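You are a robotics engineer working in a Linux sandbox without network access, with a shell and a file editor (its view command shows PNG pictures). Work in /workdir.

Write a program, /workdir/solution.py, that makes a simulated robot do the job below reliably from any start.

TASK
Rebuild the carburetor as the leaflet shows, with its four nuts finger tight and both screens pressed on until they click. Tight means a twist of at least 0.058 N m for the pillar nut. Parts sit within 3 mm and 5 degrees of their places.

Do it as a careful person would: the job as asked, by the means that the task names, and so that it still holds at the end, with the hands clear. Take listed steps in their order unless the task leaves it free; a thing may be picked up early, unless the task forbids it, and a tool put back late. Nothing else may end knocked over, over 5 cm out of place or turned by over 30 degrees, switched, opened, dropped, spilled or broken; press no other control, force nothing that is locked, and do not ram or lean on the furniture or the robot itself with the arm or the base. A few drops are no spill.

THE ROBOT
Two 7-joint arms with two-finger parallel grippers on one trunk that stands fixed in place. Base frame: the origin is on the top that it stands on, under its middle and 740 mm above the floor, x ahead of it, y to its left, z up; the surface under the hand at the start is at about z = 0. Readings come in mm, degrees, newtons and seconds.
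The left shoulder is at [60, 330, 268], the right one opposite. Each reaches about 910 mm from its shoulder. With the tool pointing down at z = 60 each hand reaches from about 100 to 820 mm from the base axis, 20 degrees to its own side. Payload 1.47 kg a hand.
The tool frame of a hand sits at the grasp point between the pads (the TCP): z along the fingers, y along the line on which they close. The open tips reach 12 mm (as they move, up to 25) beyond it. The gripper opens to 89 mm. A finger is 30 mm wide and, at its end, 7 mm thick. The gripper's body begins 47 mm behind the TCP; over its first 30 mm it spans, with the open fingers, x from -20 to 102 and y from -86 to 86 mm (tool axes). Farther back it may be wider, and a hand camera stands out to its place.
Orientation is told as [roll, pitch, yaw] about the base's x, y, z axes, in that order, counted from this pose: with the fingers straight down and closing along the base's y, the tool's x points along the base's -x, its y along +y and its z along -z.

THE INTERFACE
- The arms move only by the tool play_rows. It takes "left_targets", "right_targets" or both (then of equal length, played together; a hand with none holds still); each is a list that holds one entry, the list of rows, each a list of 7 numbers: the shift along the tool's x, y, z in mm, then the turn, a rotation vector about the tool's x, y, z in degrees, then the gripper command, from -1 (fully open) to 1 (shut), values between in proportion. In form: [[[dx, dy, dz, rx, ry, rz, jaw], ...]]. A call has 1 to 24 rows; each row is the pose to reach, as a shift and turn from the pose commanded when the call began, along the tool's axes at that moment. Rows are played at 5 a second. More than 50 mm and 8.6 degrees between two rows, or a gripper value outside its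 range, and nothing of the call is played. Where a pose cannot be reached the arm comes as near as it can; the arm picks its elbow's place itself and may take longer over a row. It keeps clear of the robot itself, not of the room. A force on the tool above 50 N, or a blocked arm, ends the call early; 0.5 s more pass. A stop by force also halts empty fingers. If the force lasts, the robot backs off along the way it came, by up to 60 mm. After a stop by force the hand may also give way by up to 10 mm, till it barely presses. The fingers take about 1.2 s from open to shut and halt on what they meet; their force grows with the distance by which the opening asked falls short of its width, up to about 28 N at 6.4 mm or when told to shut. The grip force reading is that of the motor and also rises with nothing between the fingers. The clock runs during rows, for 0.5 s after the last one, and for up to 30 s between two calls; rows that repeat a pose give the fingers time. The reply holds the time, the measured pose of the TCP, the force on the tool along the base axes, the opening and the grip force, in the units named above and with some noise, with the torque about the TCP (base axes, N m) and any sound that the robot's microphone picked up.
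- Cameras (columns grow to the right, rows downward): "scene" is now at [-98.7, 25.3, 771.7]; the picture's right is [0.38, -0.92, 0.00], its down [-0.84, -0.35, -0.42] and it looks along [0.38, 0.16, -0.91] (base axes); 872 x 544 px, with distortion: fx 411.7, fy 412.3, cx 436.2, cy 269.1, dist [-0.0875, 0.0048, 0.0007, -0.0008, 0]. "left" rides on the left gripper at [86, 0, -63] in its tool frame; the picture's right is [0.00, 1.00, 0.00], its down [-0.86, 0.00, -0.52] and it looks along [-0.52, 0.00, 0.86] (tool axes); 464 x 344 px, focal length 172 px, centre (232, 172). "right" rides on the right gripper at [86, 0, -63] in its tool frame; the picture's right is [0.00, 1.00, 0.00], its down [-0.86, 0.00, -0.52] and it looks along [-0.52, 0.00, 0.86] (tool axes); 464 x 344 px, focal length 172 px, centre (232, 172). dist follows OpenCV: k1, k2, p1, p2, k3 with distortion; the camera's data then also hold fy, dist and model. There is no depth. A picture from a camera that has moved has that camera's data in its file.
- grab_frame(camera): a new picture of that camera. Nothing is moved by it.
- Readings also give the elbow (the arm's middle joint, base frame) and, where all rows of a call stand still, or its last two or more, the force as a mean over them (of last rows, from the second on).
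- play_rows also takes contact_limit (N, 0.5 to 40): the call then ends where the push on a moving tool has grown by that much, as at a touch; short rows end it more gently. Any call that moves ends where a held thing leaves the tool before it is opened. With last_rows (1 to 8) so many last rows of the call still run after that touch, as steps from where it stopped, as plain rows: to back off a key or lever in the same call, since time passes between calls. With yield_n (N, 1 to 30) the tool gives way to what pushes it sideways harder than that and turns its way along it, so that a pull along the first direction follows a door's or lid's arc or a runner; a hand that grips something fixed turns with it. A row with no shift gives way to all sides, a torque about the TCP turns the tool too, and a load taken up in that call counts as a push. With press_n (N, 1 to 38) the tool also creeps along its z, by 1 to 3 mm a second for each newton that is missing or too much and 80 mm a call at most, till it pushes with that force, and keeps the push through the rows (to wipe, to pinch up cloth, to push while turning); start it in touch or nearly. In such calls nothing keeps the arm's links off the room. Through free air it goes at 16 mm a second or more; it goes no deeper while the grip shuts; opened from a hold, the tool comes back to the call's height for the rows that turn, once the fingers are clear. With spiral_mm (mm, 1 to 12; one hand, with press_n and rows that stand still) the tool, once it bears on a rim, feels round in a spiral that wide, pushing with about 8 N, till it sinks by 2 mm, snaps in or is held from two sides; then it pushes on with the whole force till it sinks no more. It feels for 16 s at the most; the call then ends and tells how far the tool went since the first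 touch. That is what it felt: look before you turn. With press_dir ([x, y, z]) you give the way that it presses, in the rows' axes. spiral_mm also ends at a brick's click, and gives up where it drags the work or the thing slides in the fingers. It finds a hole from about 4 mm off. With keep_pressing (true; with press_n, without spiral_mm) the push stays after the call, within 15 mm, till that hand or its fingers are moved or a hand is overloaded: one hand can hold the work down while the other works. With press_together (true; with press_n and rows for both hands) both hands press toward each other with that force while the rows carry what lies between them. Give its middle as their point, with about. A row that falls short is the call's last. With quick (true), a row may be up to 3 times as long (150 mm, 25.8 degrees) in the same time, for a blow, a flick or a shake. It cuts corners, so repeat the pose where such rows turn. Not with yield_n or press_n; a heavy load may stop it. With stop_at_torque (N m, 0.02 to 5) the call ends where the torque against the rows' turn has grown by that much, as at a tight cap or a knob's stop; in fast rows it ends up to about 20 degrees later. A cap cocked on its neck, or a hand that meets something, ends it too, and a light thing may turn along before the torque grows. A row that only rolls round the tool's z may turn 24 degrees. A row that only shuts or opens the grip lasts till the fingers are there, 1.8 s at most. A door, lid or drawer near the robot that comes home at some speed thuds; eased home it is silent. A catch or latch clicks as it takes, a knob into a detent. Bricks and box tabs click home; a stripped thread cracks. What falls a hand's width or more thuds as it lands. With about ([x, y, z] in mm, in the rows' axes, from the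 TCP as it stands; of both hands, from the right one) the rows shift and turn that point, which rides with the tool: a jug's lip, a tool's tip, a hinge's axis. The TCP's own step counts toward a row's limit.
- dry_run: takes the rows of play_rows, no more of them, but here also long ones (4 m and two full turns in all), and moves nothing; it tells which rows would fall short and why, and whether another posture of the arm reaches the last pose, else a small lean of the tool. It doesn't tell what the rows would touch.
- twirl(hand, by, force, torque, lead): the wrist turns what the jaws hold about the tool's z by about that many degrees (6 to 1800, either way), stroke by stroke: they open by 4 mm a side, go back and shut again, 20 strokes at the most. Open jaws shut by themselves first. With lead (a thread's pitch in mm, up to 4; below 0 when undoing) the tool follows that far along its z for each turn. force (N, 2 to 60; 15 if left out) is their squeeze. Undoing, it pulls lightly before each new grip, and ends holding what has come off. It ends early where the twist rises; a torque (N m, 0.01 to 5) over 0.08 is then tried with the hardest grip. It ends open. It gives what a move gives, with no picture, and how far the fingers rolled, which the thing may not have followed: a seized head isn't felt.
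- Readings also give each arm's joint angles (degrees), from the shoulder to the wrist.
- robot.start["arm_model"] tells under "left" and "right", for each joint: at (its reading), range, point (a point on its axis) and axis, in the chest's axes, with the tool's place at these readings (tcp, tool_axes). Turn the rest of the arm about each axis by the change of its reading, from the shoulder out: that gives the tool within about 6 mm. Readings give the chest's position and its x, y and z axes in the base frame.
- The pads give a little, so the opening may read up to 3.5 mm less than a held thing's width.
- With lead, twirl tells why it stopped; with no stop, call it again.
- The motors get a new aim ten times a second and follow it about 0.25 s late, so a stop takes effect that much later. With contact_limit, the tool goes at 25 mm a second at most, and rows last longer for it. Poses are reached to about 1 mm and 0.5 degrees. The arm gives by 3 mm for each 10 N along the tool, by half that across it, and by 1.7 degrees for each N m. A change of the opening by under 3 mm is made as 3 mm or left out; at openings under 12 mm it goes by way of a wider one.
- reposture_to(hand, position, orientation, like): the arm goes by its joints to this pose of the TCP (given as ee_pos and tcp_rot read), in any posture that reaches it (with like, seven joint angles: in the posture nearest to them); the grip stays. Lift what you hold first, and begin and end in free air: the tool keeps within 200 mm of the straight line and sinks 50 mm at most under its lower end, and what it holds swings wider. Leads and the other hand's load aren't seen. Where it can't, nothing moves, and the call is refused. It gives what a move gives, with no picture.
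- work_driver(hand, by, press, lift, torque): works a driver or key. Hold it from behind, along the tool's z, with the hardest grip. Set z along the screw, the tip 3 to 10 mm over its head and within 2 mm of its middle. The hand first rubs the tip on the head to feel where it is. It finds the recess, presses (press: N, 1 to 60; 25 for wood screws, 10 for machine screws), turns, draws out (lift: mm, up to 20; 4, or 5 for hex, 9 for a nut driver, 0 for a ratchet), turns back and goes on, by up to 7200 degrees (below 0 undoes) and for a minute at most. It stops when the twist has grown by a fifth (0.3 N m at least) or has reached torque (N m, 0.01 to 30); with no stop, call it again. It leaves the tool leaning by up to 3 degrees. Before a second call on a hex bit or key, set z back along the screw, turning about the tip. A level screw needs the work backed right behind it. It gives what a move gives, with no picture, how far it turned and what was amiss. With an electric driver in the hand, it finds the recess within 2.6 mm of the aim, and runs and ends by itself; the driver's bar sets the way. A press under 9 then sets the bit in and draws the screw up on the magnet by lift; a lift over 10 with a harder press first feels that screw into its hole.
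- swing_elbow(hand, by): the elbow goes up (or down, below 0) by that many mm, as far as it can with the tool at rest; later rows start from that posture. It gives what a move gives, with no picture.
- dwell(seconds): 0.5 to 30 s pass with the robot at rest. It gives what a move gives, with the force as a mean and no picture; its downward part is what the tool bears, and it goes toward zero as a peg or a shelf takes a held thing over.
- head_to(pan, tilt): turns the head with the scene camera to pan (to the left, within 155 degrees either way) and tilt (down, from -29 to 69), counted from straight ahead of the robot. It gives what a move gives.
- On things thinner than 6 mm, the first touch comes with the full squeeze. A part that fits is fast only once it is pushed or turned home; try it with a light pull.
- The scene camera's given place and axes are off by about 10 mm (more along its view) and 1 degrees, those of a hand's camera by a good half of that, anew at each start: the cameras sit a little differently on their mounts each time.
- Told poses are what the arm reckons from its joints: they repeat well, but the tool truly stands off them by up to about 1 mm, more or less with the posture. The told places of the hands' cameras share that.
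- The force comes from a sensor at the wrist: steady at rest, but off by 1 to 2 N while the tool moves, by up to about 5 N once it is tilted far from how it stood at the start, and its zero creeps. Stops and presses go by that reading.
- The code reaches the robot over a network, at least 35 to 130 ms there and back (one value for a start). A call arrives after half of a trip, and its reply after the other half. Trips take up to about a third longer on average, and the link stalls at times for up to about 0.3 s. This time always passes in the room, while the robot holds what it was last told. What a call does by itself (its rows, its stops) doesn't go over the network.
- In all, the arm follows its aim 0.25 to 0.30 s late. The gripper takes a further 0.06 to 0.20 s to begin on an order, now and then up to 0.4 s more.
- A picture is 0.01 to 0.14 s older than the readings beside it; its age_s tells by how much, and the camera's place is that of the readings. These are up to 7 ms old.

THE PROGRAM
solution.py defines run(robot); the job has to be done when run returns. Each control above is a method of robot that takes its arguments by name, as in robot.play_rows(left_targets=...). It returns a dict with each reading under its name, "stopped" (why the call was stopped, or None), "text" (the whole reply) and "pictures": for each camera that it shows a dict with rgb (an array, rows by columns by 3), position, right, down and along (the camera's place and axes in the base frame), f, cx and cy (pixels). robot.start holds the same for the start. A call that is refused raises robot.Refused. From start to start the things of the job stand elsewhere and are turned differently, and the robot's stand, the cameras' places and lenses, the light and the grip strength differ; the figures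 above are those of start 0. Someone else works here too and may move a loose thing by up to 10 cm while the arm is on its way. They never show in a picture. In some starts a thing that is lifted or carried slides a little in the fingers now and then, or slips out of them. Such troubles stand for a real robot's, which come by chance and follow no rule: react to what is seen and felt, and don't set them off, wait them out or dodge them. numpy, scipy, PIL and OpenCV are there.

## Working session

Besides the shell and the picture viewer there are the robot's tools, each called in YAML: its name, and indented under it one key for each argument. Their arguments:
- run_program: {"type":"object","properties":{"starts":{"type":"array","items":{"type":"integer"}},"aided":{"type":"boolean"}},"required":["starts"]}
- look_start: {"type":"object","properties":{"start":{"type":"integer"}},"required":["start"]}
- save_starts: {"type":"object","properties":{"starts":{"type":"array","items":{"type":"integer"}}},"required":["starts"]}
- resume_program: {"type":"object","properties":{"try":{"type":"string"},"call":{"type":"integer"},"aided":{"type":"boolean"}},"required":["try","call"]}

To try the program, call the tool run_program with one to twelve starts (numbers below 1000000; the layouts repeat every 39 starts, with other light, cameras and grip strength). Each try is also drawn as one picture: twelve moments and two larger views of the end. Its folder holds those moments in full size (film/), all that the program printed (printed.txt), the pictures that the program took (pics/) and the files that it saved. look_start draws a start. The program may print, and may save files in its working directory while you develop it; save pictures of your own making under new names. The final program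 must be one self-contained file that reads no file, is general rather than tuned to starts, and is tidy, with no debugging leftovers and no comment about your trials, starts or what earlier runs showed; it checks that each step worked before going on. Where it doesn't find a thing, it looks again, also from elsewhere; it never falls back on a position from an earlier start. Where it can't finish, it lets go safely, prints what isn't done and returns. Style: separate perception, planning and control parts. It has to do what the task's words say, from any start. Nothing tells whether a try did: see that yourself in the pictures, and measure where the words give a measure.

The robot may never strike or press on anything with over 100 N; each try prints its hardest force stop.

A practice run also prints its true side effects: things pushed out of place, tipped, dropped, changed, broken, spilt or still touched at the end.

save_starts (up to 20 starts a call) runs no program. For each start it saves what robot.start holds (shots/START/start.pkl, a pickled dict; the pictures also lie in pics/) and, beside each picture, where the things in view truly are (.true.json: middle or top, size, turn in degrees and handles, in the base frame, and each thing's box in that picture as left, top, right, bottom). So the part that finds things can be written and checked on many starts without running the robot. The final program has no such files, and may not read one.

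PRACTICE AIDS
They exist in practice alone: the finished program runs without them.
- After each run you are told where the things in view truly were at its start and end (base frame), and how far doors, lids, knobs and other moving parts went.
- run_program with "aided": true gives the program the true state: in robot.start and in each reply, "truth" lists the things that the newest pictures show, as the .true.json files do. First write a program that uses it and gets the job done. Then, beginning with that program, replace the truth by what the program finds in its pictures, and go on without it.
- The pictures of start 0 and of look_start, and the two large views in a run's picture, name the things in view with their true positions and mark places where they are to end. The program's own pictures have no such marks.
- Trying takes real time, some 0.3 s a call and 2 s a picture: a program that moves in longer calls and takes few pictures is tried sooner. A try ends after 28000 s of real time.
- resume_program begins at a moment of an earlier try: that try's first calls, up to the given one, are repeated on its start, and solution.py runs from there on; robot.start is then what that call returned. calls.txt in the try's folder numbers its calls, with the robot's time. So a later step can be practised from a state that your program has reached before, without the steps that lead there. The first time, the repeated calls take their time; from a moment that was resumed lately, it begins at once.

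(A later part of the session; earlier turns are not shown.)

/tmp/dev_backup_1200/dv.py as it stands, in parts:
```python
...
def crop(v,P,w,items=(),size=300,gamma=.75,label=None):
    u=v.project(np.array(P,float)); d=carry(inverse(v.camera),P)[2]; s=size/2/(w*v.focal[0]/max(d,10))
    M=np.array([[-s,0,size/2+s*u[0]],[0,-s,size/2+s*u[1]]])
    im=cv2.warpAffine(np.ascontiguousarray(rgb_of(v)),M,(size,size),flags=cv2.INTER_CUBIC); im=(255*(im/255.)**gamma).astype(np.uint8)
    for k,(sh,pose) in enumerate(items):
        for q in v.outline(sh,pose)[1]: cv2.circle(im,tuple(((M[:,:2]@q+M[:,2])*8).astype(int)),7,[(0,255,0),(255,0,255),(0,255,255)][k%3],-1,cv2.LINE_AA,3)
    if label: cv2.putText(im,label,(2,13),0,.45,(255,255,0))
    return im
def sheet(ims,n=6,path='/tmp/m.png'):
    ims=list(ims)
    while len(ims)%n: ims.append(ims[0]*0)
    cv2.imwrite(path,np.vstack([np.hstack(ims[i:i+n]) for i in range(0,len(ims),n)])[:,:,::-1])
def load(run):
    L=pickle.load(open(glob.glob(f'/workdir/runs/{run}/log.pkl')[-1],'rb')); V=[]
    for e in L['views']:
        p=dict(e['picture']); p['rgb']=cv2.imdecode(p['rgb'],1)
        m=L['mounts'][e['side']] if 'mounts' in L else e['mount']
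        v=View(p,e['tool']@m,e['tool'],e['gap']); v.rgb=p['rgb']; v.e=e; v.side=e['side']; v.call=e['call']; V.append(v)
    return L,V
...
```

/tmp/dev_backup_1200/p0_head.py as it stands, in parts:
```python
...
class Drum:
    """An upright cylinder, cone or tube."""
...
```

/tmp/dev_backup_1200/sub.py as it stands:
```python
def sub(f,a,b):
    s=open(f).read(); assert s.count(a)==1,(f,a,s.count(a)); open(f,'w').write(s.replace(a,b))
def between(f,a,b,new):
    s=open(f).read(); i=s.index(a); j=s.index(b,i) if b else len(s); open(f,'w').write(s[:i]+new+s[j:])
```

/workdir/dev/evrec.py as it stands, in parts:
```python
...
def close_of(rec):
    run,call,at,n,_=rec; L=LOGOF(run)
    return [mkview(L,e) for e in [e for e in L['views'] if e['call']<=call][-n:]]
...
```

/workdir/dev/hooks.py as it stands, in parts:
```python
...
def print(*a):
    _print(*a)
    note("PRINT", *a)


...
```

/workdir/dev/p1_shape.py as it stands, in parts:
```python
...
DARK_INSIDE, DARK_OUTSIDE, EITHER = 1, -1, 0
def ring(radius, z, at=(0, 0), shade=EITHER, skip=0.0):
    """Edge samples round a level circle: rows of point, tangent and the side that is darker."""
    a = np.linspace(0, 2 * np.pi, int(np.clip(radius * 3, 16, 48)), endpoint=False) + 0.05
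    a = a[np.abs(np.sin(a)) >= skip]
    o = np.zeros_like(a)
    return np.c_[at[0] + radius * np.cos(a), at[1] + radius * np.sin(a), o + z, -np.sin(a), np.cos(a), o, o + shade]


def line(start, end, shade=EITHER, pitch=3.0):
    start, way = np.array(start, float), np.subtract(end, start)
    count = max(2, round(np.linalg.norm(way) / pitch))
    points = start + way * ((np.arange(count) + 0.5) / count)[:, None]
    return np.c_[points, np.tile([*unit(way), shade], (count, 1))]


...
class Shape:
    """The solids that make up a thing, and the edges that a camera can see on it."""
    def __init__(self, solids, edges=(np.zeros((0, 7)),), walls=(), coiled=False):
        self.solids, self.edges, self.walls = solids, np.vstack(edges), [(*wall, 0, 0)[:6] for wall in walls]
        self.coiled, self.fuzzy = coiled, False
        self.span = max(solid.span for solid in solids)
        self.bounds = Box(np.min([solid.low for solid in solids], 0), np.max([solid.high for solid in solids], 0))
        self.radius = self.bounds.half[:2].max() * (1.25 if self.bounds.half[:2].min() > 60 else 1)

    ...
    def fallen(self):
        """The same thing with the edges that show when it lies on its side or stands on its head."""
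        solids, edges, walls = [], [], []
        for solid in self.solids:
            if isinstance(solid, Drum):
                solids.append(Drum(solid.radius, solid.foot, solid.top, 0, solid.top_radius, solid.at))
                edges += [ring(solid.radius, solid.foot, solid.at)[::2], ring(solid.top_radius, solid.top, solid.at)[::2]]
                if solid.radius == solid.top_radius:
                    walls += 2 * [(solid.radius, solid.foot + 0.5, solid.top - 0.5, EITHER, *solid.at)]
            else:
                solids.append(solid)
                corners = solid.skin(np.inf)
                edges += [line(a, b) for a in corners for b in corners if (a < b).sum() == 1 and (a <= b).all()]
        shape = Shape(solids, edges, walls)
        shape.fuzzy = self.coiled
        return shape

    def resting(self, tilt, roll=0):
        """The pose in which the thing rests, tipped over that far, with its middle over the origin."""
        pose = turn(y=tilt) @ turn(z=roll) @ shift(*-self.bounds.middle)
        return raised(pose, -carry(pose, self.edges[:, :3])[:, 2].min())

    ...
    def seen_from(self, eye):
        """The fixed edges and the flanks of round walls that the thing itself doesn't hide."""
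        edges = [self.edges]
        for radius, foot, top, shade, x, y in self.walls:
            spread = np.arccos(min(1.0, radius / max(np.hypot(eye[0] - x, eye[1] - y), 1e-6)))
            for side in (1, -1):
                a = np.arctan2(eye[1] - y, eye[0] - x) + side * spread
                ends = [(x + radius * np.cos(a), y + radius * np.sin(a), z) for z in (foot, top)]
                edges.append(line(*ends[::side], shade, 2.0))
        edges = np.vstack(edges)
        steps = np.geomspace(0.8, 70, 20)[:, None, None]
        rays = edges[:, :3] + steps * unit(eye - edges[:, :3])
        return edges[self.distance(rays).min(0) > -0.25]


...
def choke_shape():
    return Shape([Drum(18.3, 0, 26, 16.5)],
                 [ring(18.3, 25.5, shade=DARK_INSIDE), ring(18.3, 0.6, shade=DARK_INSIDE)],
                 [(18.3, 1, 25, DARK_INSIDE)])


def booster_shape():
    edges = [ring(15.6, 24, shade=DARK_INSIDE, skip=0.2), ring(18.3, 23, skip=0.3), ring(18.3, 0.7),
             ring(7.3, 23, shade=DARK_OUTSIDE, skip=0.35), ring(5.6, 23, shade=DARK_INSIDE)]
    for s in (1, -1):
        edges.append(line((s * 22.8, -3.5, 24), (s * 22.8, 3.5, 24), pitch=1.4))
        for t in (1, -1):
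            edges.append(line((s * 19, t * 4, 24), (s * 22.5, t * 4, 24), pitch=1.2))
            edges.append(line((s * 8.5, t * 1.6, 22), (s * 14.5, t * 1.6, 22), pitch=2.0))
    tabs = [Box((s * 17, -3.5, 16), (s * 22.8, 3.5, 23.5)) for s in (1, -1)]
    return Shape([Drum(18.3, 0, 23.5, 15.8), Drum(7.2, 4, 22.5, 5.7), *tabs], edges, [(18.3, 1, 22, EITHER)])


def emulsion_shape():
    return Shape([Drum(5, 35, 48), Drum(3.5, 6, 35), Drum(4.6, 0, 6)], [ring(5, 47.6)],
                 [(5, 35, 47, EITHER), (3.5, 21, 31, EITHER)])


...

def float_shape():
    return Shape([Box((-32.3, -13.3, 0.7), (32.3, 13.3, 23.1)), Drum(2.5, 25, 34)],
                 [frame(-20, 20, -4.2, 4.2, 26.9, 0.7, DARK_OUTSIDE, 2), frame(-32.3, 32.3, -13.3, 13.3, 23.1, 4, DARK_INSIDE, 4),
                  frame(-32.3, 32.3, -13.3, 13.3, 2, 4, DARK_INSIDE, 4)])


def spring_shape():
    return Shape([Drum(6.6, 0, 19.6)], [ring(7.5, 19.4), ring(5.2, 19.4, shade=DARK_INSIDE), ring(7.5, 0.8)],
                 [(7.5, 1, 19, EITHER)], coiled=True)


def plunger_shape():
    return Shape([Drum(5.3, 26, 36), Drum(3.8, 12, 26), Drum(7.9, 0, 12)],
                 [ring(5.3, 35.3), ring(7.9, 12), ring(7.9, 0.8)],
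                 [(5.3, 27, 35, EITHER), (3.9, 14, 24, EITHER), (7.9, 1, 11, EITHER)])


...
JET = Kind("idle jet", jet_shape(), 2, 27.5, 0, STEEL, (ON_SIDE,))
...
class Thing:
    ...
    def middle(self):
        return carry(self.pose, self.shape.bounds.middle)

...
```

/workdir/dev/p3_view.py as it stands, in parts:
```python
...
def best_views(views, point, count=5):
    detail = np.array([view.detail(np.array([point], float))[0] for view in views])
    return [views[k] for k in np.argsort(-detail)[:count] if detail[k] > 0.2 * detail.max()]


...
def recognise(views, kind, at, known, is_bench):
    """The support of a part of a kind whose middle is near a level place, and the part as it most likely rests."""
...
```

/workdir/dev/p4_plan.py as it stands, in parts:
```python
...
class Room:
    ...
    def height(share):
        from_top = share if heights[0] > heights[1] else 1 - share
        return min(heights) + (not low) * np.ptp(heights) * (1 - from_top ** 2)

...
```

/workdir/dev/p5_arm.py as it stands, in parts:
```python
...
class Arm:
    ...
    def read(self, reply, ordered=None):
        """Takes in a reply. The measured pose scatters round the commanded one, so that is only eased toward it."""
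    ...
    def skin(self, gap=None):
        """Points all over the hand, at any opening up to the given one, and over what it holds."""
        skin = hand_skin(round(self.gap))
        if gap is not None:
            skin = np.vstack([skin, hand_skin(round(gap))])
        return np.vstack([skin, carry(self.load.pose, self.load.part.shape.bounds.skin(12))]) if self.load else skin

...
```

```bash
cd /workdir/dev; cat evrec.py dv.py diag.py sub.py x1.py x2.py; ls ../runs | tail -30
```

```text
exec(open('dv.py').read())
import re,functools
def note(*a): pass
@functools.lru_cache(None)
def LOGOF(run): return pickle.load(open(f'/workdir/runs/{run}/log.pkl','rb'))
def mkview(L,e):
    p=dict(e['picture']); p['rgb']=cv2.imdecode(p['rgb'],1)
    v=View(p,e['tool']@L['mounts'][e['side']],e['tool'],e['gap']); v.rgb=p['rgb']; v.e=e; v.side=e['side']; v.call=e['call']; v.white=L['whites'][e['side']]
    return v
def views(run,lo,hi):
    L=LOGOF(run); return [mkview(L,e) for e in L['views'] if lo<=e['call']<=hi]
def recs(kind,runs):
    """all close looks for a kind: run, call, at, n views, best score"""
    out=[]
    for run in runs:
        for l in open(f'/workdir/runs/{run}/notes.txt'):
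            m=re.match(r'\[(\d+) \d+s\]\s+recognise '+kind+r' \[\s*([-\d.]+)\s+([-\d.]+)\s*\] (\d+) (.*)',l)
            if m:
                sc=[float(x) for x in re.findall(r'float64\(([-\d.]+)\)',m[5])]
                out.append((run,int(m[1]),(float(m[2]),float(m[3])),int(m[4]),max(sc,default=0)))
    return out
def close_of(rec):
    run,call,at,n,_=rec; L=LOGOF(run)
    return [mkview(L,e) for e in [e for e in L['views'] if e['call']<=call][-n:]]
R35=[f'035_start{s}' for s in (2,7,12,6,19,5,16,11)]
import sys,pickle,glob,json,os
os.environ.setdefault('OMP_NUM_THREADS','1')
for f in sorted(glob.glob('/workdir/dev/p[0-9]*.py')): exec(compile(open(f).read(),f,'exec'))
np.set_printoptions(precision=2,suppress=True,linewidth=170)
def told(c): return pose_of(c['position'],np.array([c['right'],c['down'],c['along']]).T)
M0={'right':[-3.75,-7.6,9.5,.48,.08,-.26],'left':[1.76,-3.57,.67,-.17,-.7,-.07]}
def oldview(l):
    tag,h,(p,R),c=l[:4]; Rt=told(c)[:3,:3]@CAMERA_MOUNT[:3,:3].T; tool=pose_of(p,Rt); m=M0[h]
    v=View(c,tool@shift(*m[:3])@CAMERA_MOUNT@turn(*m[3:]),tool,88.8); v.rgb=c['rgb']; return v
def rgb_of(v): return np.clip(np.exp(v.tone)-TONE_FLOOR,0,255).astype(np.uint8) if not hasattr(v,'rgb') else v.rgb
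def crop(v,P,w,items=(),size=300,gamma=.75,label=None):
    u=v.project(np.array(P,float)); d=carry(inverse(v.camera),P)[2]; s=size/2/(w*v.focal[0]/max(d,10))
    M=np.array([[-s,0,size/2+s*u[0]],[0,-s,size/2+s*u[1]]])
    im=cv2.warpAffine(np.ascontiguousarray(rgb_of(v)),M,(size,size),flags=cv2.INTER_CUBIC); im=(255*(im/255.)**gamma).astype(np.uint8)
    for k,(sh,pose) in enumerate(items):
        for q in v.outline(sh,pose)[1]: cv2.circle(im,tuple(((M[:,:2]@q+M[:,2])*8).astype(int)),7,[(0,255,0),(255,0,255),(0,255,255)][k%3],-1,cv2.LINE_AA,3)
    if label: cv2.putText(im,label,(2,13),0,.45,(255,255,0))
    return im
def sheet(ims,n=6,path='/tmp/m.png'):
    ims=list(ims)
    while len(ims)%n: ims.append(ims[0]*0)
    cv2.imwrite(path,np.vstack([np.hstack(ims[i:i+n]) for i in range(0,len(ims),n)])[:,:,::-1])
def load(run):
    L=pickle.load(open(glob.glob(f'/workdir/runs/{run}/log.pkl')[-1],'rb')); V=[]
    for e in L['views']:
        p=dict(e['picture']); p['rgb']=cv2.imdecode(p['rgb'],1)
        m=L['mounts'][e['side']] if 'mounts' in L else e['mount']
        v=View(p,e['tool']@m,e['tool'],e['gap']); v.rgb=p['rgb']; v.e=e; v.side=e['side']; v.call=e['call']; V.append(v)
    return L,V
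def truth(s):
    T={}
    for c in ('scene','left','right'):
        for t in json.load(open(f'/workdir/shots/{s}/pics/000_{c}.true.json'))['things']: T[(t['name'],tuple(t['centre']))]=t
    return list(T.values())
def best(V,P,n):
    sc=[]
    for v in V:
        c=carry(inverse(v.camera),P); sc.append(v.shows(np.array([P],float),25)[0]*(c[2]>10)*(v.camera[2,3]-P[2])/c[2]**3*((v.camera[2,3]-P[2])/np.linalg.norm(c))**2)
    return [V[i] for i in np.argsort(sc)[::-1][:n] if sc[i]>0]
exec(open('evplan.py').read())
from collections import Counter
ORDER=[st[0].kind for st in STEPS]
def case(s,kind,at):
    room,C,b=setup(s)
    part=min((t for t in room.things if t.kind is kind),key=lambda t:np.hypot(*(t.pose[:2,3]-at)))
    room.things=[t for t in room.things if t is part or t.kind not in ORDER[:ORDER.index(kind)+1]]
    for st in STEPS[:ORDER.index(kind)]:
        for seat in st: room.things.append(Thing(seat.kind.shape,seat.pose(b,seat.home),seat.kind))
    return room,C,b,part
def blockers(room,chain,pose,skin,part,backs=(0,40,80)):
    P=carry(np.array([pose@shift(z=-d) for d in backs]),skin).reshape(-1,3); out=[]
    if P[:,2].min()<0.6: out.append(('floor',round(P[:,2].min())))
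    names={id(room.body):'body',id(room.bench):'bench',id(room.leaflet):'leaflet',id(room.pole):'pole'}
    for t in [*room.shunned,room.body,room.bench,room.leaflet,*room.things]:
        if t is part: continue
        d=t.distance(P).min()
        if d<0.3: out.append((names.get(id(t),t.kind.name if t.kind else 'robot'),round(d)))
    return out
CASES=[(1,FLOAT,(383,37)),(10,FLOAT,(553,-340)),(11,BOOSTER,(162,296)),(13,BOOSTER,(415,-18)),(16,JET,(522,106)),(16,SCREEN,(172,315)),(18,JET,(245,322))]
def sub(f,a,b):
    s=open(f).read(); assert s.count(a)==1,(f,a,s.count(a)); open(f,'w').write(s.replace(a,b))
def between(f,a,b,new):
    s=open(f).read(); i=s.index(a); j=s.index(b,i) if b else len(s); open(f,'w').write(s[:i]+new+s[j:])


def run(robot):
    f = resumed(robot, "022_start16", 496)
    old = f.room
    room = Room([arm.chain for arm in f.crew.arms], old.body.pose)
    room.things, room.leaflet = old.things, old.leaflet
    f.room = f.crew.room = room
    work(f, [seat for step in STEPS for seat in step if seat not in f.placed])


def run(robot):
    f = resumed(robot, "022_start16", 496)
    arm = f.crew.working
    for gap in (69, 51.5, 45, 30, 69, 51.5, 20, 0, 51.5):
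        arm.set_gap(gap)
        out = [LOG["reply"][arm.side + "_gripper_force"]]
        for dz in (5, -5, 0):
            arm.move(raised(arm.commanded, dz))
            out.append(LOG["reply"][arm.side + "_gripper_force"])
        print(gap, arm.gap, out, list(LOG["reply"].get("pictures", {})))
024_start0
025_start16
026_start16
027_start16
028_start16
029_start16
030_start16
031_start16
032_start16
033_start12
033_start14
033_start15
033_start17
033_start19
033_start2
033_start3
033_start4
033_start6
033_start7
033_start8
033_start9
034_start16
035_start11
035_start12
035_start16
035_start19
035_start2
035_start5
035_start6
035_start7
```

```bash
cd /workdir/runs; for d in 021* 022* 033* 035*; do grep -H -A1 -E "PRINT Setback: the [a-z ]+ slipped" $d/notes.txt | grep -v "^--" | cut -c1-150 | paste - - | sed -E 's/notes.txt[:-]//g; s/PRINT Setback: the //; s/slipped out of the fingers.//' | cut -c1-170; done; echo; for d in 021* 022* 033*; do grep -H FOUND $d/notes.txt | cut -c1-140; done
```

```text
022_start10/[381 838s] pillar nut 	022_start10/[381 838s] SETBACK [345.5 283.7 118.5] 0.0
022_start5/[131 251s] booster venturi 	022_start5/[131 251s] SETBACK [ 317.6 -297.    61. ] 4.3
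022_start5/[328 604s] cover 	022_start5/[328 604s] SETBACK [288.3 258.5 124.7] 0.0
022_start5/[462 1147s] pillar nut 	022_start5/[462 1147s] SETBACK [347.3 285.8 117.9] 0.0
033_start2/[224 420s] float 	033_start2/[224 420s] SETBACK [262.8  28.6 187.1] 0.0
033_start2/[622 1741s] screen 	033_start2/[622 1741s] SETBACK [305.3  70.1 212.4] 52.5
033_start4/[127 249s] booster venturi 	033_start4/[127 249s] SETBACK [112.2  36.2 255.7] 14.8
033_start6/[112 207s] booster venturi 	033_start6/[112 207s] SETBACK [405.3 267.8  65.5] 5.2
033_start6/[305 539s] cover 	033_start6/[305 539s] SETBACK [129.9 474.  131. ] 0.0
033_start6/[347 616s] cover 	033_start6/[347 616s] SETBACK [195.9  38.6  61.1] 0.0
033_start6/[518 1186s] pillar nut 	033_start6/[518 1186s] SETBACK [ 95.3 584.  118.6] 0.0
033_start7/[152 327s] booster venturi 	033_start7/[152 327s] SETBACK [206.8 -75.8 183.7] 1.9
033_start7/[269 579s] idle jet 	033_start7/[269 579s] SETBACK [ 314.3 -209.2   56.3] 0.0
033_start7/[807 2077s] pillar nut 	033_start7/[807 2077s] SETBACK [327.6 224.6 102.8] 0.0
033_start8/[619 1726s] screen 	033_start8/[619 1726s] SETBACK [448.6 125.4  61.4] 51.3
035_start11/[360 645s] idle jet 	035_start11/[360 645s] SETBACK [290.6 435.6 185.3] 0.0

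021_start0/notes.txt:[69 148s] FOUND pump spring [ 127.01 -154.45   10.14] 0 0.62
021_start0/notes.txt:[110 229s] FOUND choke tube [ 80.32 -36.67  12.48] 0 0.81
021_start0/notes.txt:[371 712s] FOUND float [498.15  19.72  16.73] 0 0.37
021_start0/notes.txt:[419 815s] FOUND float [421.61 252.33  16.26] 0 0.37
021_start0/notes.txt:[564 1106s] FOUND float [235.28   0.98  16.6 ] 0 0.68
021_start0/notes.txt:[580 1142s] FOUND float [234.91  -3.42  17.24] 0 0.37
021_start0/notes.txt:[588 1164s] FOUND float [234.12  -1.34  16.84] 0 0.44
021_start10/notes.txt:[89 186s] FOUND emulsion tube [205.92 401.68   5.2 ] 90 0.41
021_start10/notes.txt:[98 208s] FOUND idle jet [ 574.59 -241.46   13.93] 0 0.54
021_start10/notes.txt:[206 400s] FOUND emulsion tube [206.37 401.66   3.83] 90 0.48
021_start10/notes.txt:[221 429s] FOUND emulsion tube [205.69 400.33   4.3 ] 90 0.45
021_start10/notes.txt:[236 458s] FOUND emulsion tube [205.89 399.62   4.62] 90 0.46
021_start10/notes.txt:[251 487s] FOUND emulsion tube [205.65 400.71   4.56] 90 0.46
021_start10/notes.txt:[266 516s] FOUND emulsion tube [206.13 402.2    4.34] 90 0.46
021_start10/notes.txt:[279 543s] FOUND emulsion tube [205.49 397.58   5.04] 90 0.44
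021_start10/notes.txt:[294 573s] FOUND emulsion tube [206.36 400.71   3.91] 90 0.48
021_start13/notes.txt:[131 266s] FOUND booster venturi [414.8  -18.53  10.89] 0 0.8
021_start13/notes.txt:[146 314s] FOUND booster venturi [414.67 -18.43  10.35] 0 0.8
021_start13/notes.txt:[161 358s] FOUND booster venturi [414.62 -18.71  11.01] 0 0.8
021_start13/notes.txt:[176 401s] FOUND booster venturi [414.75 -18.69  11.  ] 0 0.78
021_start13/notes.txt:[191 450s] FOUND booster venturi [414.55 -18.63  10.96] 0 0.8
021_start13/notes.txt:[206 499s] FOUND booster venturi [414.71 -18.6   10.92] 0 0.8
021_start13/notes.txt:[221 544s] FOUND booster venturi [414.82 -18.64  11.34] 0 0.81
021_start14/notes.txt:[221 432s] FOUND idle jet [311.59 133.95  14.04] 0 0.39
021_start14/notes.txt:[291 573s] FOUND idle jet [269.58 311.68   4.06] 90 0.44
021_start14/notes.txt:[316 614s] FOUND idle jet [271.05 313.52   5.32] 90 0.41
021_start14/notes.txt:[351 666s] FOUND idle jet [269.9  311.65   3.81] 90 0.42
021_start14/notes.txt:[384 723s] FOUND idle jet [270.98 313.68   5.25] 90 0.37
021_start14/notes.txt:[401 750s] FOUND idle jet [272.51 313.3    5.06] 90 0.44
021_start14/notes.txt:[418 779s] FOUND idle jet [274.45 313.23   5.94] 90 0.45
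021_start16/notes.txt:[199 384s] FOUND idle jet [521.62 106.25  14.27] 0 0.49
021_start16/notes.txt:[210 407s] FOUND idle jet [521.52 106.32  14.23] 0 0.5
021_start16/notes.txt:[221 430s] FOUND idle jet [521.41 106.33  14.31] 0 0.47
021_start16/notes.txt:[232 454s] FOUND idle jet [521.4  106.73  13.81] 0 0.56
021_start16/notes.txt:[243 477s] FOUND idle jet [521.43 106.51  14.25] 0 0.51
021_start16/notes.txt:[254 500s] FOUND idle jet [521.43 106.2   14.46] 0 0.47
021_start16/notes.txt:[265 523s] FOUND idle jet [522.23 106.6   14.22] 0 0.54
021_start19/notes.txt:[308 591s] FOUND float [467.74 -83.47  16.02] 0 0.46
021_start19/notes.txt:[340 670s] FOUND float [473.08 -77.67  12.99] 90 0.41
021_start19/notes.txt:[360 712s] FOUND float [ 489.46 -185.17   12.87] 90 0.41
021_start19/notes.txt:[412 817s] FOUND float [473.19 -77.65  12.94] 90 0.4
021_start19/notes.txt:[428 850s] FOUND float [ 489.09 -184.77   12.58] 90 0.42
021_start19/notes.txt:[480 958s] FOUND float [472.95 -78.68  13.35] 90 0.4
021_start19/notes.txt:[598 1194s] FOUND float [466.58 -83.59  16.42] 0 0.4
021_start2/notes.txt:[269 496s] FOUND float [268.37 114.42  13.21] 90 0.41
021_start2/notes.txt:[388 717s] FOUND float [451.93 559.65  16.1 ] 0 0.41
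021_start2/notes.txt:[520 955s] FOUND float [ 473.77 -117.13   13.18] 90 0.36
021_start2/notes.txt:[534 989s] FOUND float [ 474.54 -222.83   12.78] 90 0.44
021_start2/notes.txt:[589 1094s] FOUND float [ 468.89 -225.27   16.24] 0 0.42
021_start2/notes.txt:[611 1136s] FOUND float [ 468.73 -224.16   16.16] 0 0.44
021_start5/notes.txt:[80 162s] FOUND pillar nut [170.59 360.07   5.96] 88 0.67
021_start5/notes.txt:[85 178s] FOUND emulsion tube [ 452.11 -118.16   28.67] 0 0.72
021_start5/notes.txt:[109 223s] FOUND emulsion tube [ 430.72 -158.92   28.83] 0 0.7
021_start5/notes.txt:[409 779s] FOUND float [542.97  71.93  17.32] 0 0.36
021_start5/notes.txt:[433 839s] FOUND float [547.92  72.11  17.33] 0 0.36
021_start5/notes.txt:[484 958s] FOUND float [497.08 306.22  16.71] 0 0.44
021_start5/notes.txt:[505 1003s] FOUND float [495.68 304.32  16.76] 0 0.47
021_start5/notes.txt:[526 1046s] FOUND float [495.24 304.5   16.9 ] 0 0.47
021_start5/notes.txt:[547 1089s] FOUND float [496.99 304.27  16.52] 0 0.46
021_start5/notes.txt:[572 1142s] FOUND float [496.8  304.48  16.79] 0 0.47
022_start0/notes.txt:[67 149s] FOUND pump spring [ 127.26 -154.62    9.81] 0 0.6
022_start1/notes.txt:[117 249s] FOUND choke tube [151.85  -5.6   12.53] 0 0.75
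022_start1/notes.txt:[612 1730s] FOUND screen [ 320.07 -184.5    10.08] 0 0.7
022_start10/notes.txt:[74 151s] FOUND idle jet [ 574.64 -240.6    13.79] 0 0.56
022_start10/notes.txt:[393 859s] FOUND pillar nut [309.65 333.17  24.77] 0 0.74
022_start11/notes.txt:[310 523s] FOUND trumpet [271.01 736.54  18.14] 0 0.86
022_start13/notes.txt:[66 139s] FOUND pillar nut [126.33 341.59   6.65] 88 0.46
022_start13/notes.txt:[450 1389s] FOUND pillar nut [127.63 318.91   6.65] 88 0.43
022_start13/notes.txt:[464 1419s] FOUND pillar nut [121.14 296.79   6.91] 88 0.46
022_start13/notes.txt:[483 1460s] FOUND pillar nut [ 84.87 266.08   6.86] 88 0.46
022_start13/notes.txt:[499 1498s] FOUND pillar nut [229.03 109.7   23.84] 0 0.68
022_start13/notes.txt:[598 1878s] FOUND screen [ 251.35 -225.77   10.48] 0 0.77
022_start16/notes.txt:[526 2002s] FOUND screen [172.37 315.23   9.59] 0 0.77
022_start16/notes.txt:[555 2055s] FOUND screen [172.36 315.35   9.81] 0 0.75
022_start16/notes.txt:[584 2109s] FOUND screen [172.41 315.35   9.61] 0 0.72
022_start16/notes.txt:[613 2162s] FOUND screen [172.41 315.37   9.8 ] 0 0.68
022_start16/notes.txt:[642 2216s] FOUND screen [172.46 315.37   9.86] 0 0.66
022_start16/notes.txt:[667 2263s] FOUND screen [172.51 315.24  10.1 ] 0 0.82
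022_start16/notes.txt:[692 2309s] FOUND screen [172.44 315.27  10.  ] 0 0.79
022_start18/notes.txt:[246 442s] FOUND float [554.33 -81.77  17.31] 0 0.91
022_start5/notes.txt:[79 157s] FOUND pillar nut [170.29 361.01   7.52] 88 0.65
022_start5/notes.txt:[145 285s] FOUND booster venturi [ 320.31 -298.07   11.53] 0 0.84
022_start5/notes.txt:[341 630s] FOUND cover [287.51 255.36  16.67] 0 0.95
022_start5/notes.txt:[474 1170s] FOUND pillar nut [350.43 342.15  24.82] 0 0.61
022_start5/notes.txt:[525 1404s] FOUND pillar nut [170.54 359.72   4.77] 88 0.65
033_start12/notes.txt:[74 163s] FOUND pump spring [169.78 -74.04  10.16] 0 0.69
033_start14/notes.txt:[111 241s] FOUND choke tube [414.4  167.64  12.48] 0 0.54
033_start15/notes.txt:[539 1516s] FOUND screen [287.95 254.15   9.93] 0 0.78
033_start2/notes.txt:[244 465s] FOUND float [220.33  14.29  16.54] 0 0.88
033_start4/notes.txt:[144 297s] FOUND booster venturi [111.91  34.39  11.15] 0 0.92
033_start6/notes.txt:[124 233s] FOUND booster venturi [398.67 264.41  11.5 ] 0 0.86
033_start6/notes.txt:[319 567s] FOUND cover [128.78 476.37  16.77] 0 0.91
033_start6/notes.txt:[358 634s] FOUND cover [195.63  37.6   16.82] 0 0.95
033_start6/notes.txt:[622 1356s] FOUND pillar nut [ 66.41 578.72  24.47] 0 0.48
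033_start6/notes.txt:[691 1775s] FOUND screen [390.82 -31.63  10.35] 0 0.75
033_start7/notes.txt:[68 156s] FOUND pump spring [164.73 -45.37   6.48] 90 0.47
033_start7/notes.txt:[169 368s] FOUND booster venturi [184.57 -27.86  12.11] 0 0.83
033_start7/notes.txt:[284 613s] FOUND idle jet [ 319.15 -208.99   13.78] 0 0.71
033_start7/notes.txt:[454 937s] FOUND pump spring [ 499.39 -292.66    9.98] 0 0.53
033_start7/notes.txt:[696 1653s] FOUND pillar nut [154.78  95.66   6.18] 88 0.7
033_start7/notes.txt:[760 1948s] FOUND pillar nut [219.94 132.14   7.11] 88 0.68
033_start7/notes.txt:[780 2010s] FOUND pillar nut [277.3  151.08   7.08] 88 0.72
033_start7/notes.txt:[799 2062s] FOUND pillar nut [290.52 203.62   6.62] 88 0.6
033_start7/notes.txt:[819 2098s] FOUND pillar nut [277.29 221.68   6.82] 88 0.58
033_start7/notes.txt:[838 2150s] FOUND pillar nut [306.5  248.66   6.5 ] 88 0.64
033_start7/notes.txt:[867 2208s] FOUND pillar nut [345.15 199.23   6.71] 88 0.64
033_start8/notes.txt:[391 700s] FOUND cover [254.53 368.8   16.79] 0 0.96
033_start8/notes.txt:[636 1759s] FOUND screen [447.97 111.07  10.1 ] 0 0.71
033_start9/notes.txt:[396 713s] FOUND pump plunger [ 186.11 -109.22   18.44] 0 0.76
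```

```bash
cd /workdir/dev; cat > /tmp/a.py <<'E'
import pickle,glob,numpy as np
for d in sorted(glob.glob('/workdir/runs/03[35]_start*')):
    L=pickle.load(open(d+'/log.pkl','rb'))
    out=[]
    for side in('left','right'):
        Q=np.array([e['posture'] for e in L['views'] if e['side']==side])
        if len(Q): out.append(f"{side} n={len(Q)} q1 {Q[:,0].min():.0f}..{Q[:,0].max():.0f} q3 {Q[:,2].min():.0f}..{Q[:,2].max():.0f} >60:{(abs(Q[:,2])>60).sum()} >75:{(abs(Q[:,2])>75).sum()}")
    print(d[-12:],*out)
E
python3 - < /tmp/a.py; grep -h UNWIND ../runs/03[35]*/notes.txt | cut -c1-170 | head -20
```

```text
/033_start12 left n=133 q1 -78..81 q3 -52..101 >60:2 >75:1 right n=18 q1 42..130 q3 -59..13 >60:0 >75:0
/033_start14 left n=54 q1 -42..106 q3 -113..31 >60:3 >75:3 right n=49 q1 -77..108 q3 -48..105 >60:4 >75:2
/033_start15 left n=96 q1 -81..67 q3 -65..44 >60:1 >75:0
/033_start17 left n=89 q1 -130..77 q3 -95..138 >60:9 >75:9
/033_start19 left n=40 q1 -47..175 q3 -105..50 >60:5 >75:4 right n=55 q1 20..83 q3 -40..46 >60:0 >75:0
s/033_start2 left n=59 q1 -129..84 q3 -37..136 >60:11 >75:10 right n=56 q1 -8..164 q3 -134..47 >60:26 >75:20
s/033_start3 left n=47 q1 -51..100 q3 -45..69 >60:2 >75:0 right n=46 q1 -43..156 q3 -124..54 >60:7 >75:4
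s/033_start4 left n=48 q1 -11..87 q3 -38..29 >60:0 >75:0 right n=52 q1 40..111 q3 -54..3 >60:0 >75:0
s/033_start6 left n=166 q1 -128..171 q3 -147..147 >60:40 >75:23
s/033_start7 left n=134 q1 -10..156 q3 -138..55 >60:9 >75:7 right n=62 q1 -33..109 q3 -61..66 >60:4 >75:0
s/033_start8 left n=58 q1 -54..96 q3 -70..62 >60:2 >75:0 right n=54 q1 -89..88 q3 -29..140 >60:25 >75:18
s/033_start9 left n=37 q1 -26..138 q3 -67..53 >60:4 >75:0 right n=65 q1 -78..75 q3 -22..115 >60:6 >75:1
/035_start11 left n=366 q1 -100..176 q3 -154..58 >60:157 >75:124
/035_start12 left n=565 q1 -161..176 q3 -157..124 >60:198 >75:161 right n=145 q1 -93..175 q3 -92..117 >60:34 >75:22
/035_start16 left n=547 q1 -175..170 q3 -161..147 >60:151 >75:125
/035_start19 left n=214 q1 -98..176 q3 -111..102 >60:34 >75:13 right n=243 q1 14..175 q3 -109..17 >60:96 >75:65
s/035_start2 left n=361 q1 -176..72 q3 -35..159 >60:319 >75:315 right n=327 q1 -121..172 q3 -121..160 >60:186 >75:155
s/035_start5 left n=121 q1 -63..119 q3 -71..129 >60:9 >75:7 right n=77 q1 -110..175 q3 -117..150 >60:45 >75:22
s/035_start6 left n=224 q1 -81..167 q3 -112..53 >60:51 >75:22
s/035_start7 left n=204 q1 -94..176 q3 -156..118 >60:45 >75:37 right n=364 q1 -157..175 q3 -142..152 >60:109 >75:94
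[150 322s] UNWIND right [  2.  -16.5 -59.  109.9 -14.2  79.2 -88.2] [-53.31  -7.84 -11.09 110.39  -1.43  77.32 -99.  ]
[345 608s] UNWIND left [ -9.  -12.8 -50.2 109.8 -10.2  78.5 -79.7] [-54.97  -7.86  -9.24 110.07  -1.5   77.6  -87.  ]
[357 619s] UNWIND left [-53.3  -7.8 -10.8 110.1  -1.8  77.6 -86.9] [-54.46  -7.65  -9.67 109.98  -1.61  77.68 -87.  ]
[464 1090s] UNWIND left [-32.3  -9.3 -30.2 110.4  -4.7  77.7 104. ] [-74.38  -7.97   8.55 110.39   1.33  77.59  99.  ]
[198 354s] UNWIND left [-33.8  -9.  -28.7 110.1  -4.7  77.8  77.2] [-78.2   -8.05  12.24 110.21   1.54  77.61  72.  ]
[292 552s] UNWIND right [ 25.2 -37.9 -67.4 107.9 -34.9  88.8 -71.1] [-56.48  -8.18  -7.97 110.28  -1.33  77.59 -99.  ]
[189 335s] UNWIND left [ 34.8 -52.1 -65.3 106.3 -46.5  98.2 -62.1] [-55.    -7.87  -9.26 110.17  -1.28  77.5  -99.  ]
[363 604s] UNWIND left [-20.8 -10.8 -40.3 110.2  -7.1  77.9 106.1] [-74.7   -8.04   8.87 110.21   1.34  77.53  99.  ]
[509 1306s] UNWIND left [ 18.1 -29.1 -67.  108.9 -26.6  84.  -78.1] [-52.54  -8.1  -11.81 110.34  -1.59  77.61 -99.  ]
[582 1567s] UNWIND right [-32.3  -8.7 -29.9 109.8  -4.6  77.8 103.7] [-74.46  -7.56   9.07 109.91   1.01  77.59  99.  ]
[401 715s] UNWIND left [ 40.4 -61.  -62.3 105.3 -53.3 105.2 -57.1] [-54.49  -7.77  -9.77 110.2   -1.24  77.47 -99.  ]
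[427 753s] UNWIND left [-83.3  -8.   17.  110.1   2.1  77.7  91.4] [-68.75  -7.63   3.44 110.02   0.26  77.71  93.  ]
[481 982s] UNWIND left [-28.7  -9.4 -33.4 110.2  -5.2  77.7 104.5] [-75.13  -7.87   9.3  110.3    1.29  77.48  99.  ]
[124 260s] UNWIND left [-33.3  -8.5 -29.2 109.8  -4.4  77.9 -96.3] [-56.4   -7.36  -7.93 109.81  -1.18  77.76 -99.  ]
[870 2215s] UNWIND left [  34.    25.7 -113.4  108.8   23.6   82.9   64.7] [-69.42  -7.58   4.07 109.93   0.52  77.83  84.  ]
[138 260s] UNWIND right [ 11.4 -22.3 -64.6 109.6 -20.   81.  -83.1] [-53.71  -7.76 -10.63 110.33  -1.18  77.46 -99.  ]
[307 593s] UNWIND right [-161.7   28.3  112.6  108.9  -26.    83.5   74. ] [-76.62  -7.68  10.78 110.18   1.63  77.49  51.  ]
[342 651s] UNWIND right [-132.3  -16.3   59.1  109.7   14.3   79.3   40. ] [-73.27  -7.56   7.59 110.13   1.12  77.56  51.  ]
[351 657s] UNWIND left [-58.6  -7.6  -5.9 109.9  -0.9  77.8 100.6] [-73.28  -7.61   7.75 109.9    0.98  77.84  99.  ]
[364 664s] UNWIND left [-58.6  -7.6  -5.9 109.9  -0.9  77.8 100.6] [-73.28  -7.61   7.75 109.9    0.98  77.84  99.  ]
```

```bash
cd /workdir/dev; cp -r /workdir/dev /tmp/dev_backup_1410; cat > /tmp/a.py <<'E'
exec(open('evrec.py').read())
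J=pickle.load(open('/tmp/jets.pkl','rb'))
print(len(J), J[0])
E
python3 - < /tmp/a.py
```

```text
31 ('035_start2', 230, (319.96, -113.55), 2, 0.46)
```

```bash
cd /workdir/dev; cat > /tmp/a.py <<'E'
exec(open('evrec.py').read())
J=pickle.load(open('/tmp/jets.pkl','rb'))
TRUE=[0,1,3,4,5,7,9,11,12,17,18,19,21,23,24,27]
ims=[]
for i,r in enumerate(J):
    V=close_of(r); v=best_views(V,(*r[2],4),1) or V
    ims.append(crop(v[0],(*r[2],4),28,size=190,label=f"{i} {'T' if i in TRUE else ''} {r[4]} n{r[3]}"))
sheet(ims,8)
E
python3 - < /tmp/a.py
```

```text
(no output)
```

View /tmp/m.png

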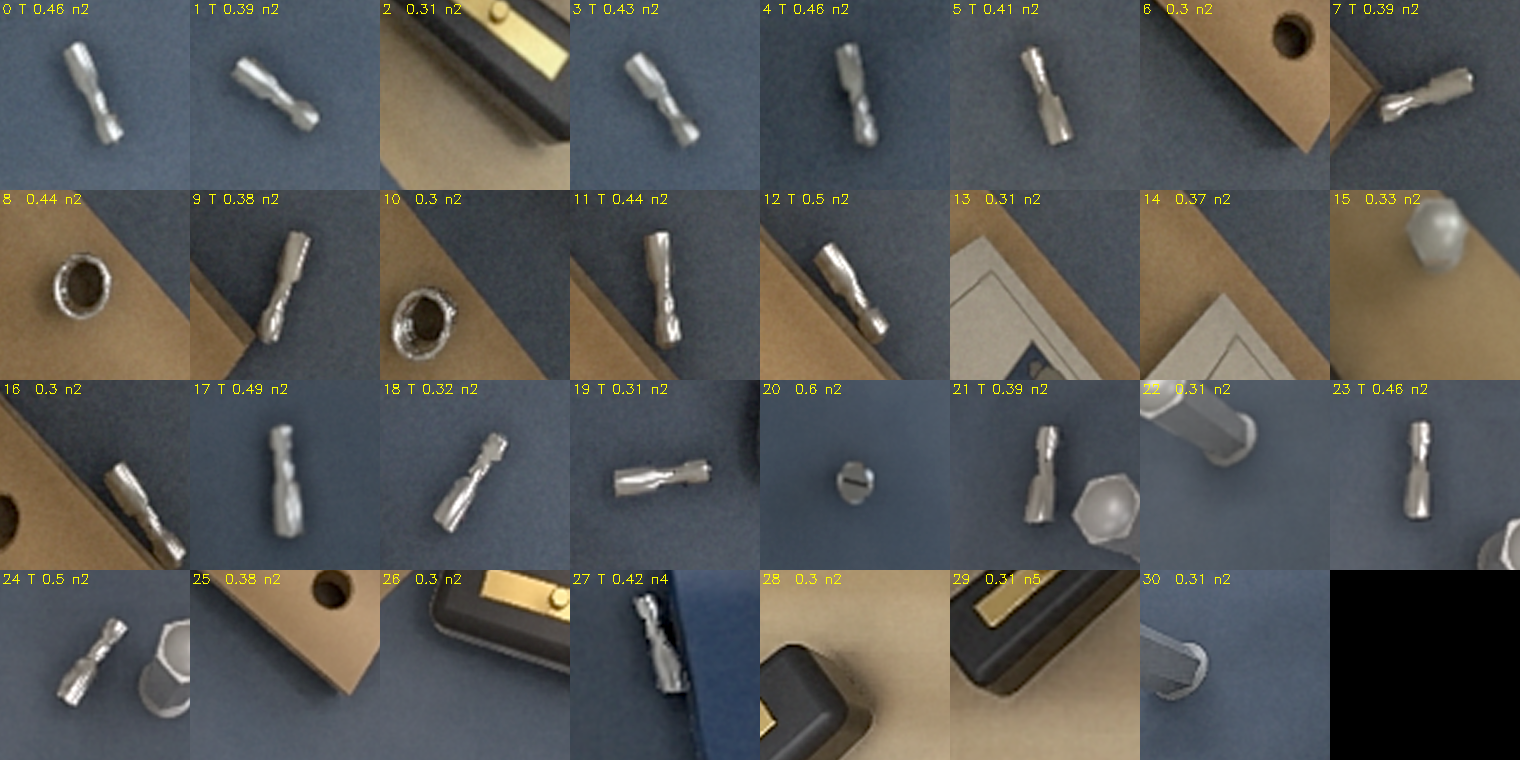

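```bash
cd /workdir/dev; cat > /tmp/e.py <<'E'
exec(open('sub.py').read())
f='p1_shape.py'
sub(f,'''        self.solids, self.edges, self.walls = solids, np.vstack(edges), [(*wall, 0, 0)[:6] for wall in walls]
''','''        self.solids, self.edges, self.walls = solids, np.vstack(edges), walls
''')
between(f,'        solids, edges, walls = [], [], []\n','    def resting','''        solids, edges, walls, rims = [], [], [], set()
        for solid in self.solids:
            if isinstance(solid, Drum):
                solids.append(Drum(solid.radius, solid.foot, solid.top, 0, solid.top_radius, solid.at))
                rims ^= {(solid.radius, solid.foot, tuple(solid.at)), (solid.top_radius, solid.top, tuple(solid.at))}
                walls += 2 * [(solids[-1], EITHER)]
            else:
                solids.append(solid)
                corners = solid.skin(np.inf)
                edges += [line(a, b) for a in corners for b in corners if (a < b).sum() == 1 and (a <= b).all()]
        shape = Shape(solids, edges + [ring(*rim)[::2] for rim in sorted(rims)], walls)
        shape.fuzzy = self.coiled
        return shape

''')
between(f,'        for radius, foot, top, shade, x, y in self.walls:','        edges = np.vstack(edges)\n','''        for wall, shade in self.walls:
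            x, y = eye[:2] - wall.at
            spread = np.arccos(min(1.0, wall.radius / max(np.hypot(x, y), 1e-6)))
            for side in (1, -1):
                a = np.arctan2(y, x) + side * spread
                ends = [(*(wall.at + radius * np.array([np.cos(a), np.sin(a)])), z)
                        for radius, z in ((wall.radius, wall.foot), (wall.top_radius, wall.top))]
                edges.append(line(*ends[::side], shade, 2.0))
''')
sub(f,"[(18.3, 1, 25, DARK_INSIDE)]","[(Drum(18.3, 1, 25), DARK_INSIDE)]")
sub(f,"edges, [(18.3, 1, 22, EITHER)])","edges, [(Drum(18.3, 1, 22), EITHER)])")
between(f,'def emulsion_shape','def float_shape','''def turned(*profile):
    """The solids of a turned part, from pairs of radius and height."""
    return [Drum(r0, z0, z1, top_radius=r1) for (r0, z0), (r1, z1) in zip(profile, profile[1:]) if z1 > z0]


def emulsion_shape():
    return Shape(turned((4.6, 0), (4.6, 5), (3.6, 7), (3.6, 34), (5, 36), (5, 48)), [ring(5, 47.6)],
                 [(Drum(5, 35, 47), EITHER), (Drum(3.5, 21, 31), EITHER)])


def jet_shape():
    return Shape(turned((3.4, 0), (3.4, 5), (2.2, 9), (2.2, 11), (3.9, 17), (3.9, 28)), [ring(4.05, 27.5)],
                 [(Drum(4.05, 17, 27), EITHER)])


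''')
sub(f,"[(7.5, 1, 19, EITHER)], coiled","[(Drum(7.5, 1, 19), EITHER)], coiled")
sub(f,"[(5.3, 27, 35, EITHER), (3.9, 14, 24, EITHER), (7.9, 1, 11, EITHER)])","[(Drum(5.3, 27, 35), EITHER), (Drum(3.9, 14, 24), EITHER), (Drum(7.9, 1, 11), EITHER)])")
E
python3 - < /tmp/e.py; cat > /tmp/a.py <<'E'
exec(open('evrec.py').read())
J=pickle.load(open('/tmp/jets.pkl','rb'))
TRUE=[0,1,3,4,5,7,9,11,12,16,17,18,19,21,23,24,27]
ims=[];F=[]
for i,r in enumerate(J):
    V=close_of(r); v=best_views(V,(*r[2],4),1) or V
    s,p=recognise(V,JET,np.array(r[2]),[],lambda p:True); F.append(None if p is None else (p.pose,p.upright))
    ims.append(crop(v[0],p.middle if p else (*r[2],4),20,[(p.shape,p.pose)] if p else [],size=190,label=f"{i} {'T' if i in TRUE else ''} {r[4]}>{s:.2f} z{p.middle[2] if p else 0:.1f}"))
pickle.dump(F,open('/tmp/jetfits.pkl','wb'))
sheet(ims,8)
E
time python3 - < /tmp/a.py
```

```text
real	0m14.038s
user	0m13.344s
sys	0m0.641s
```

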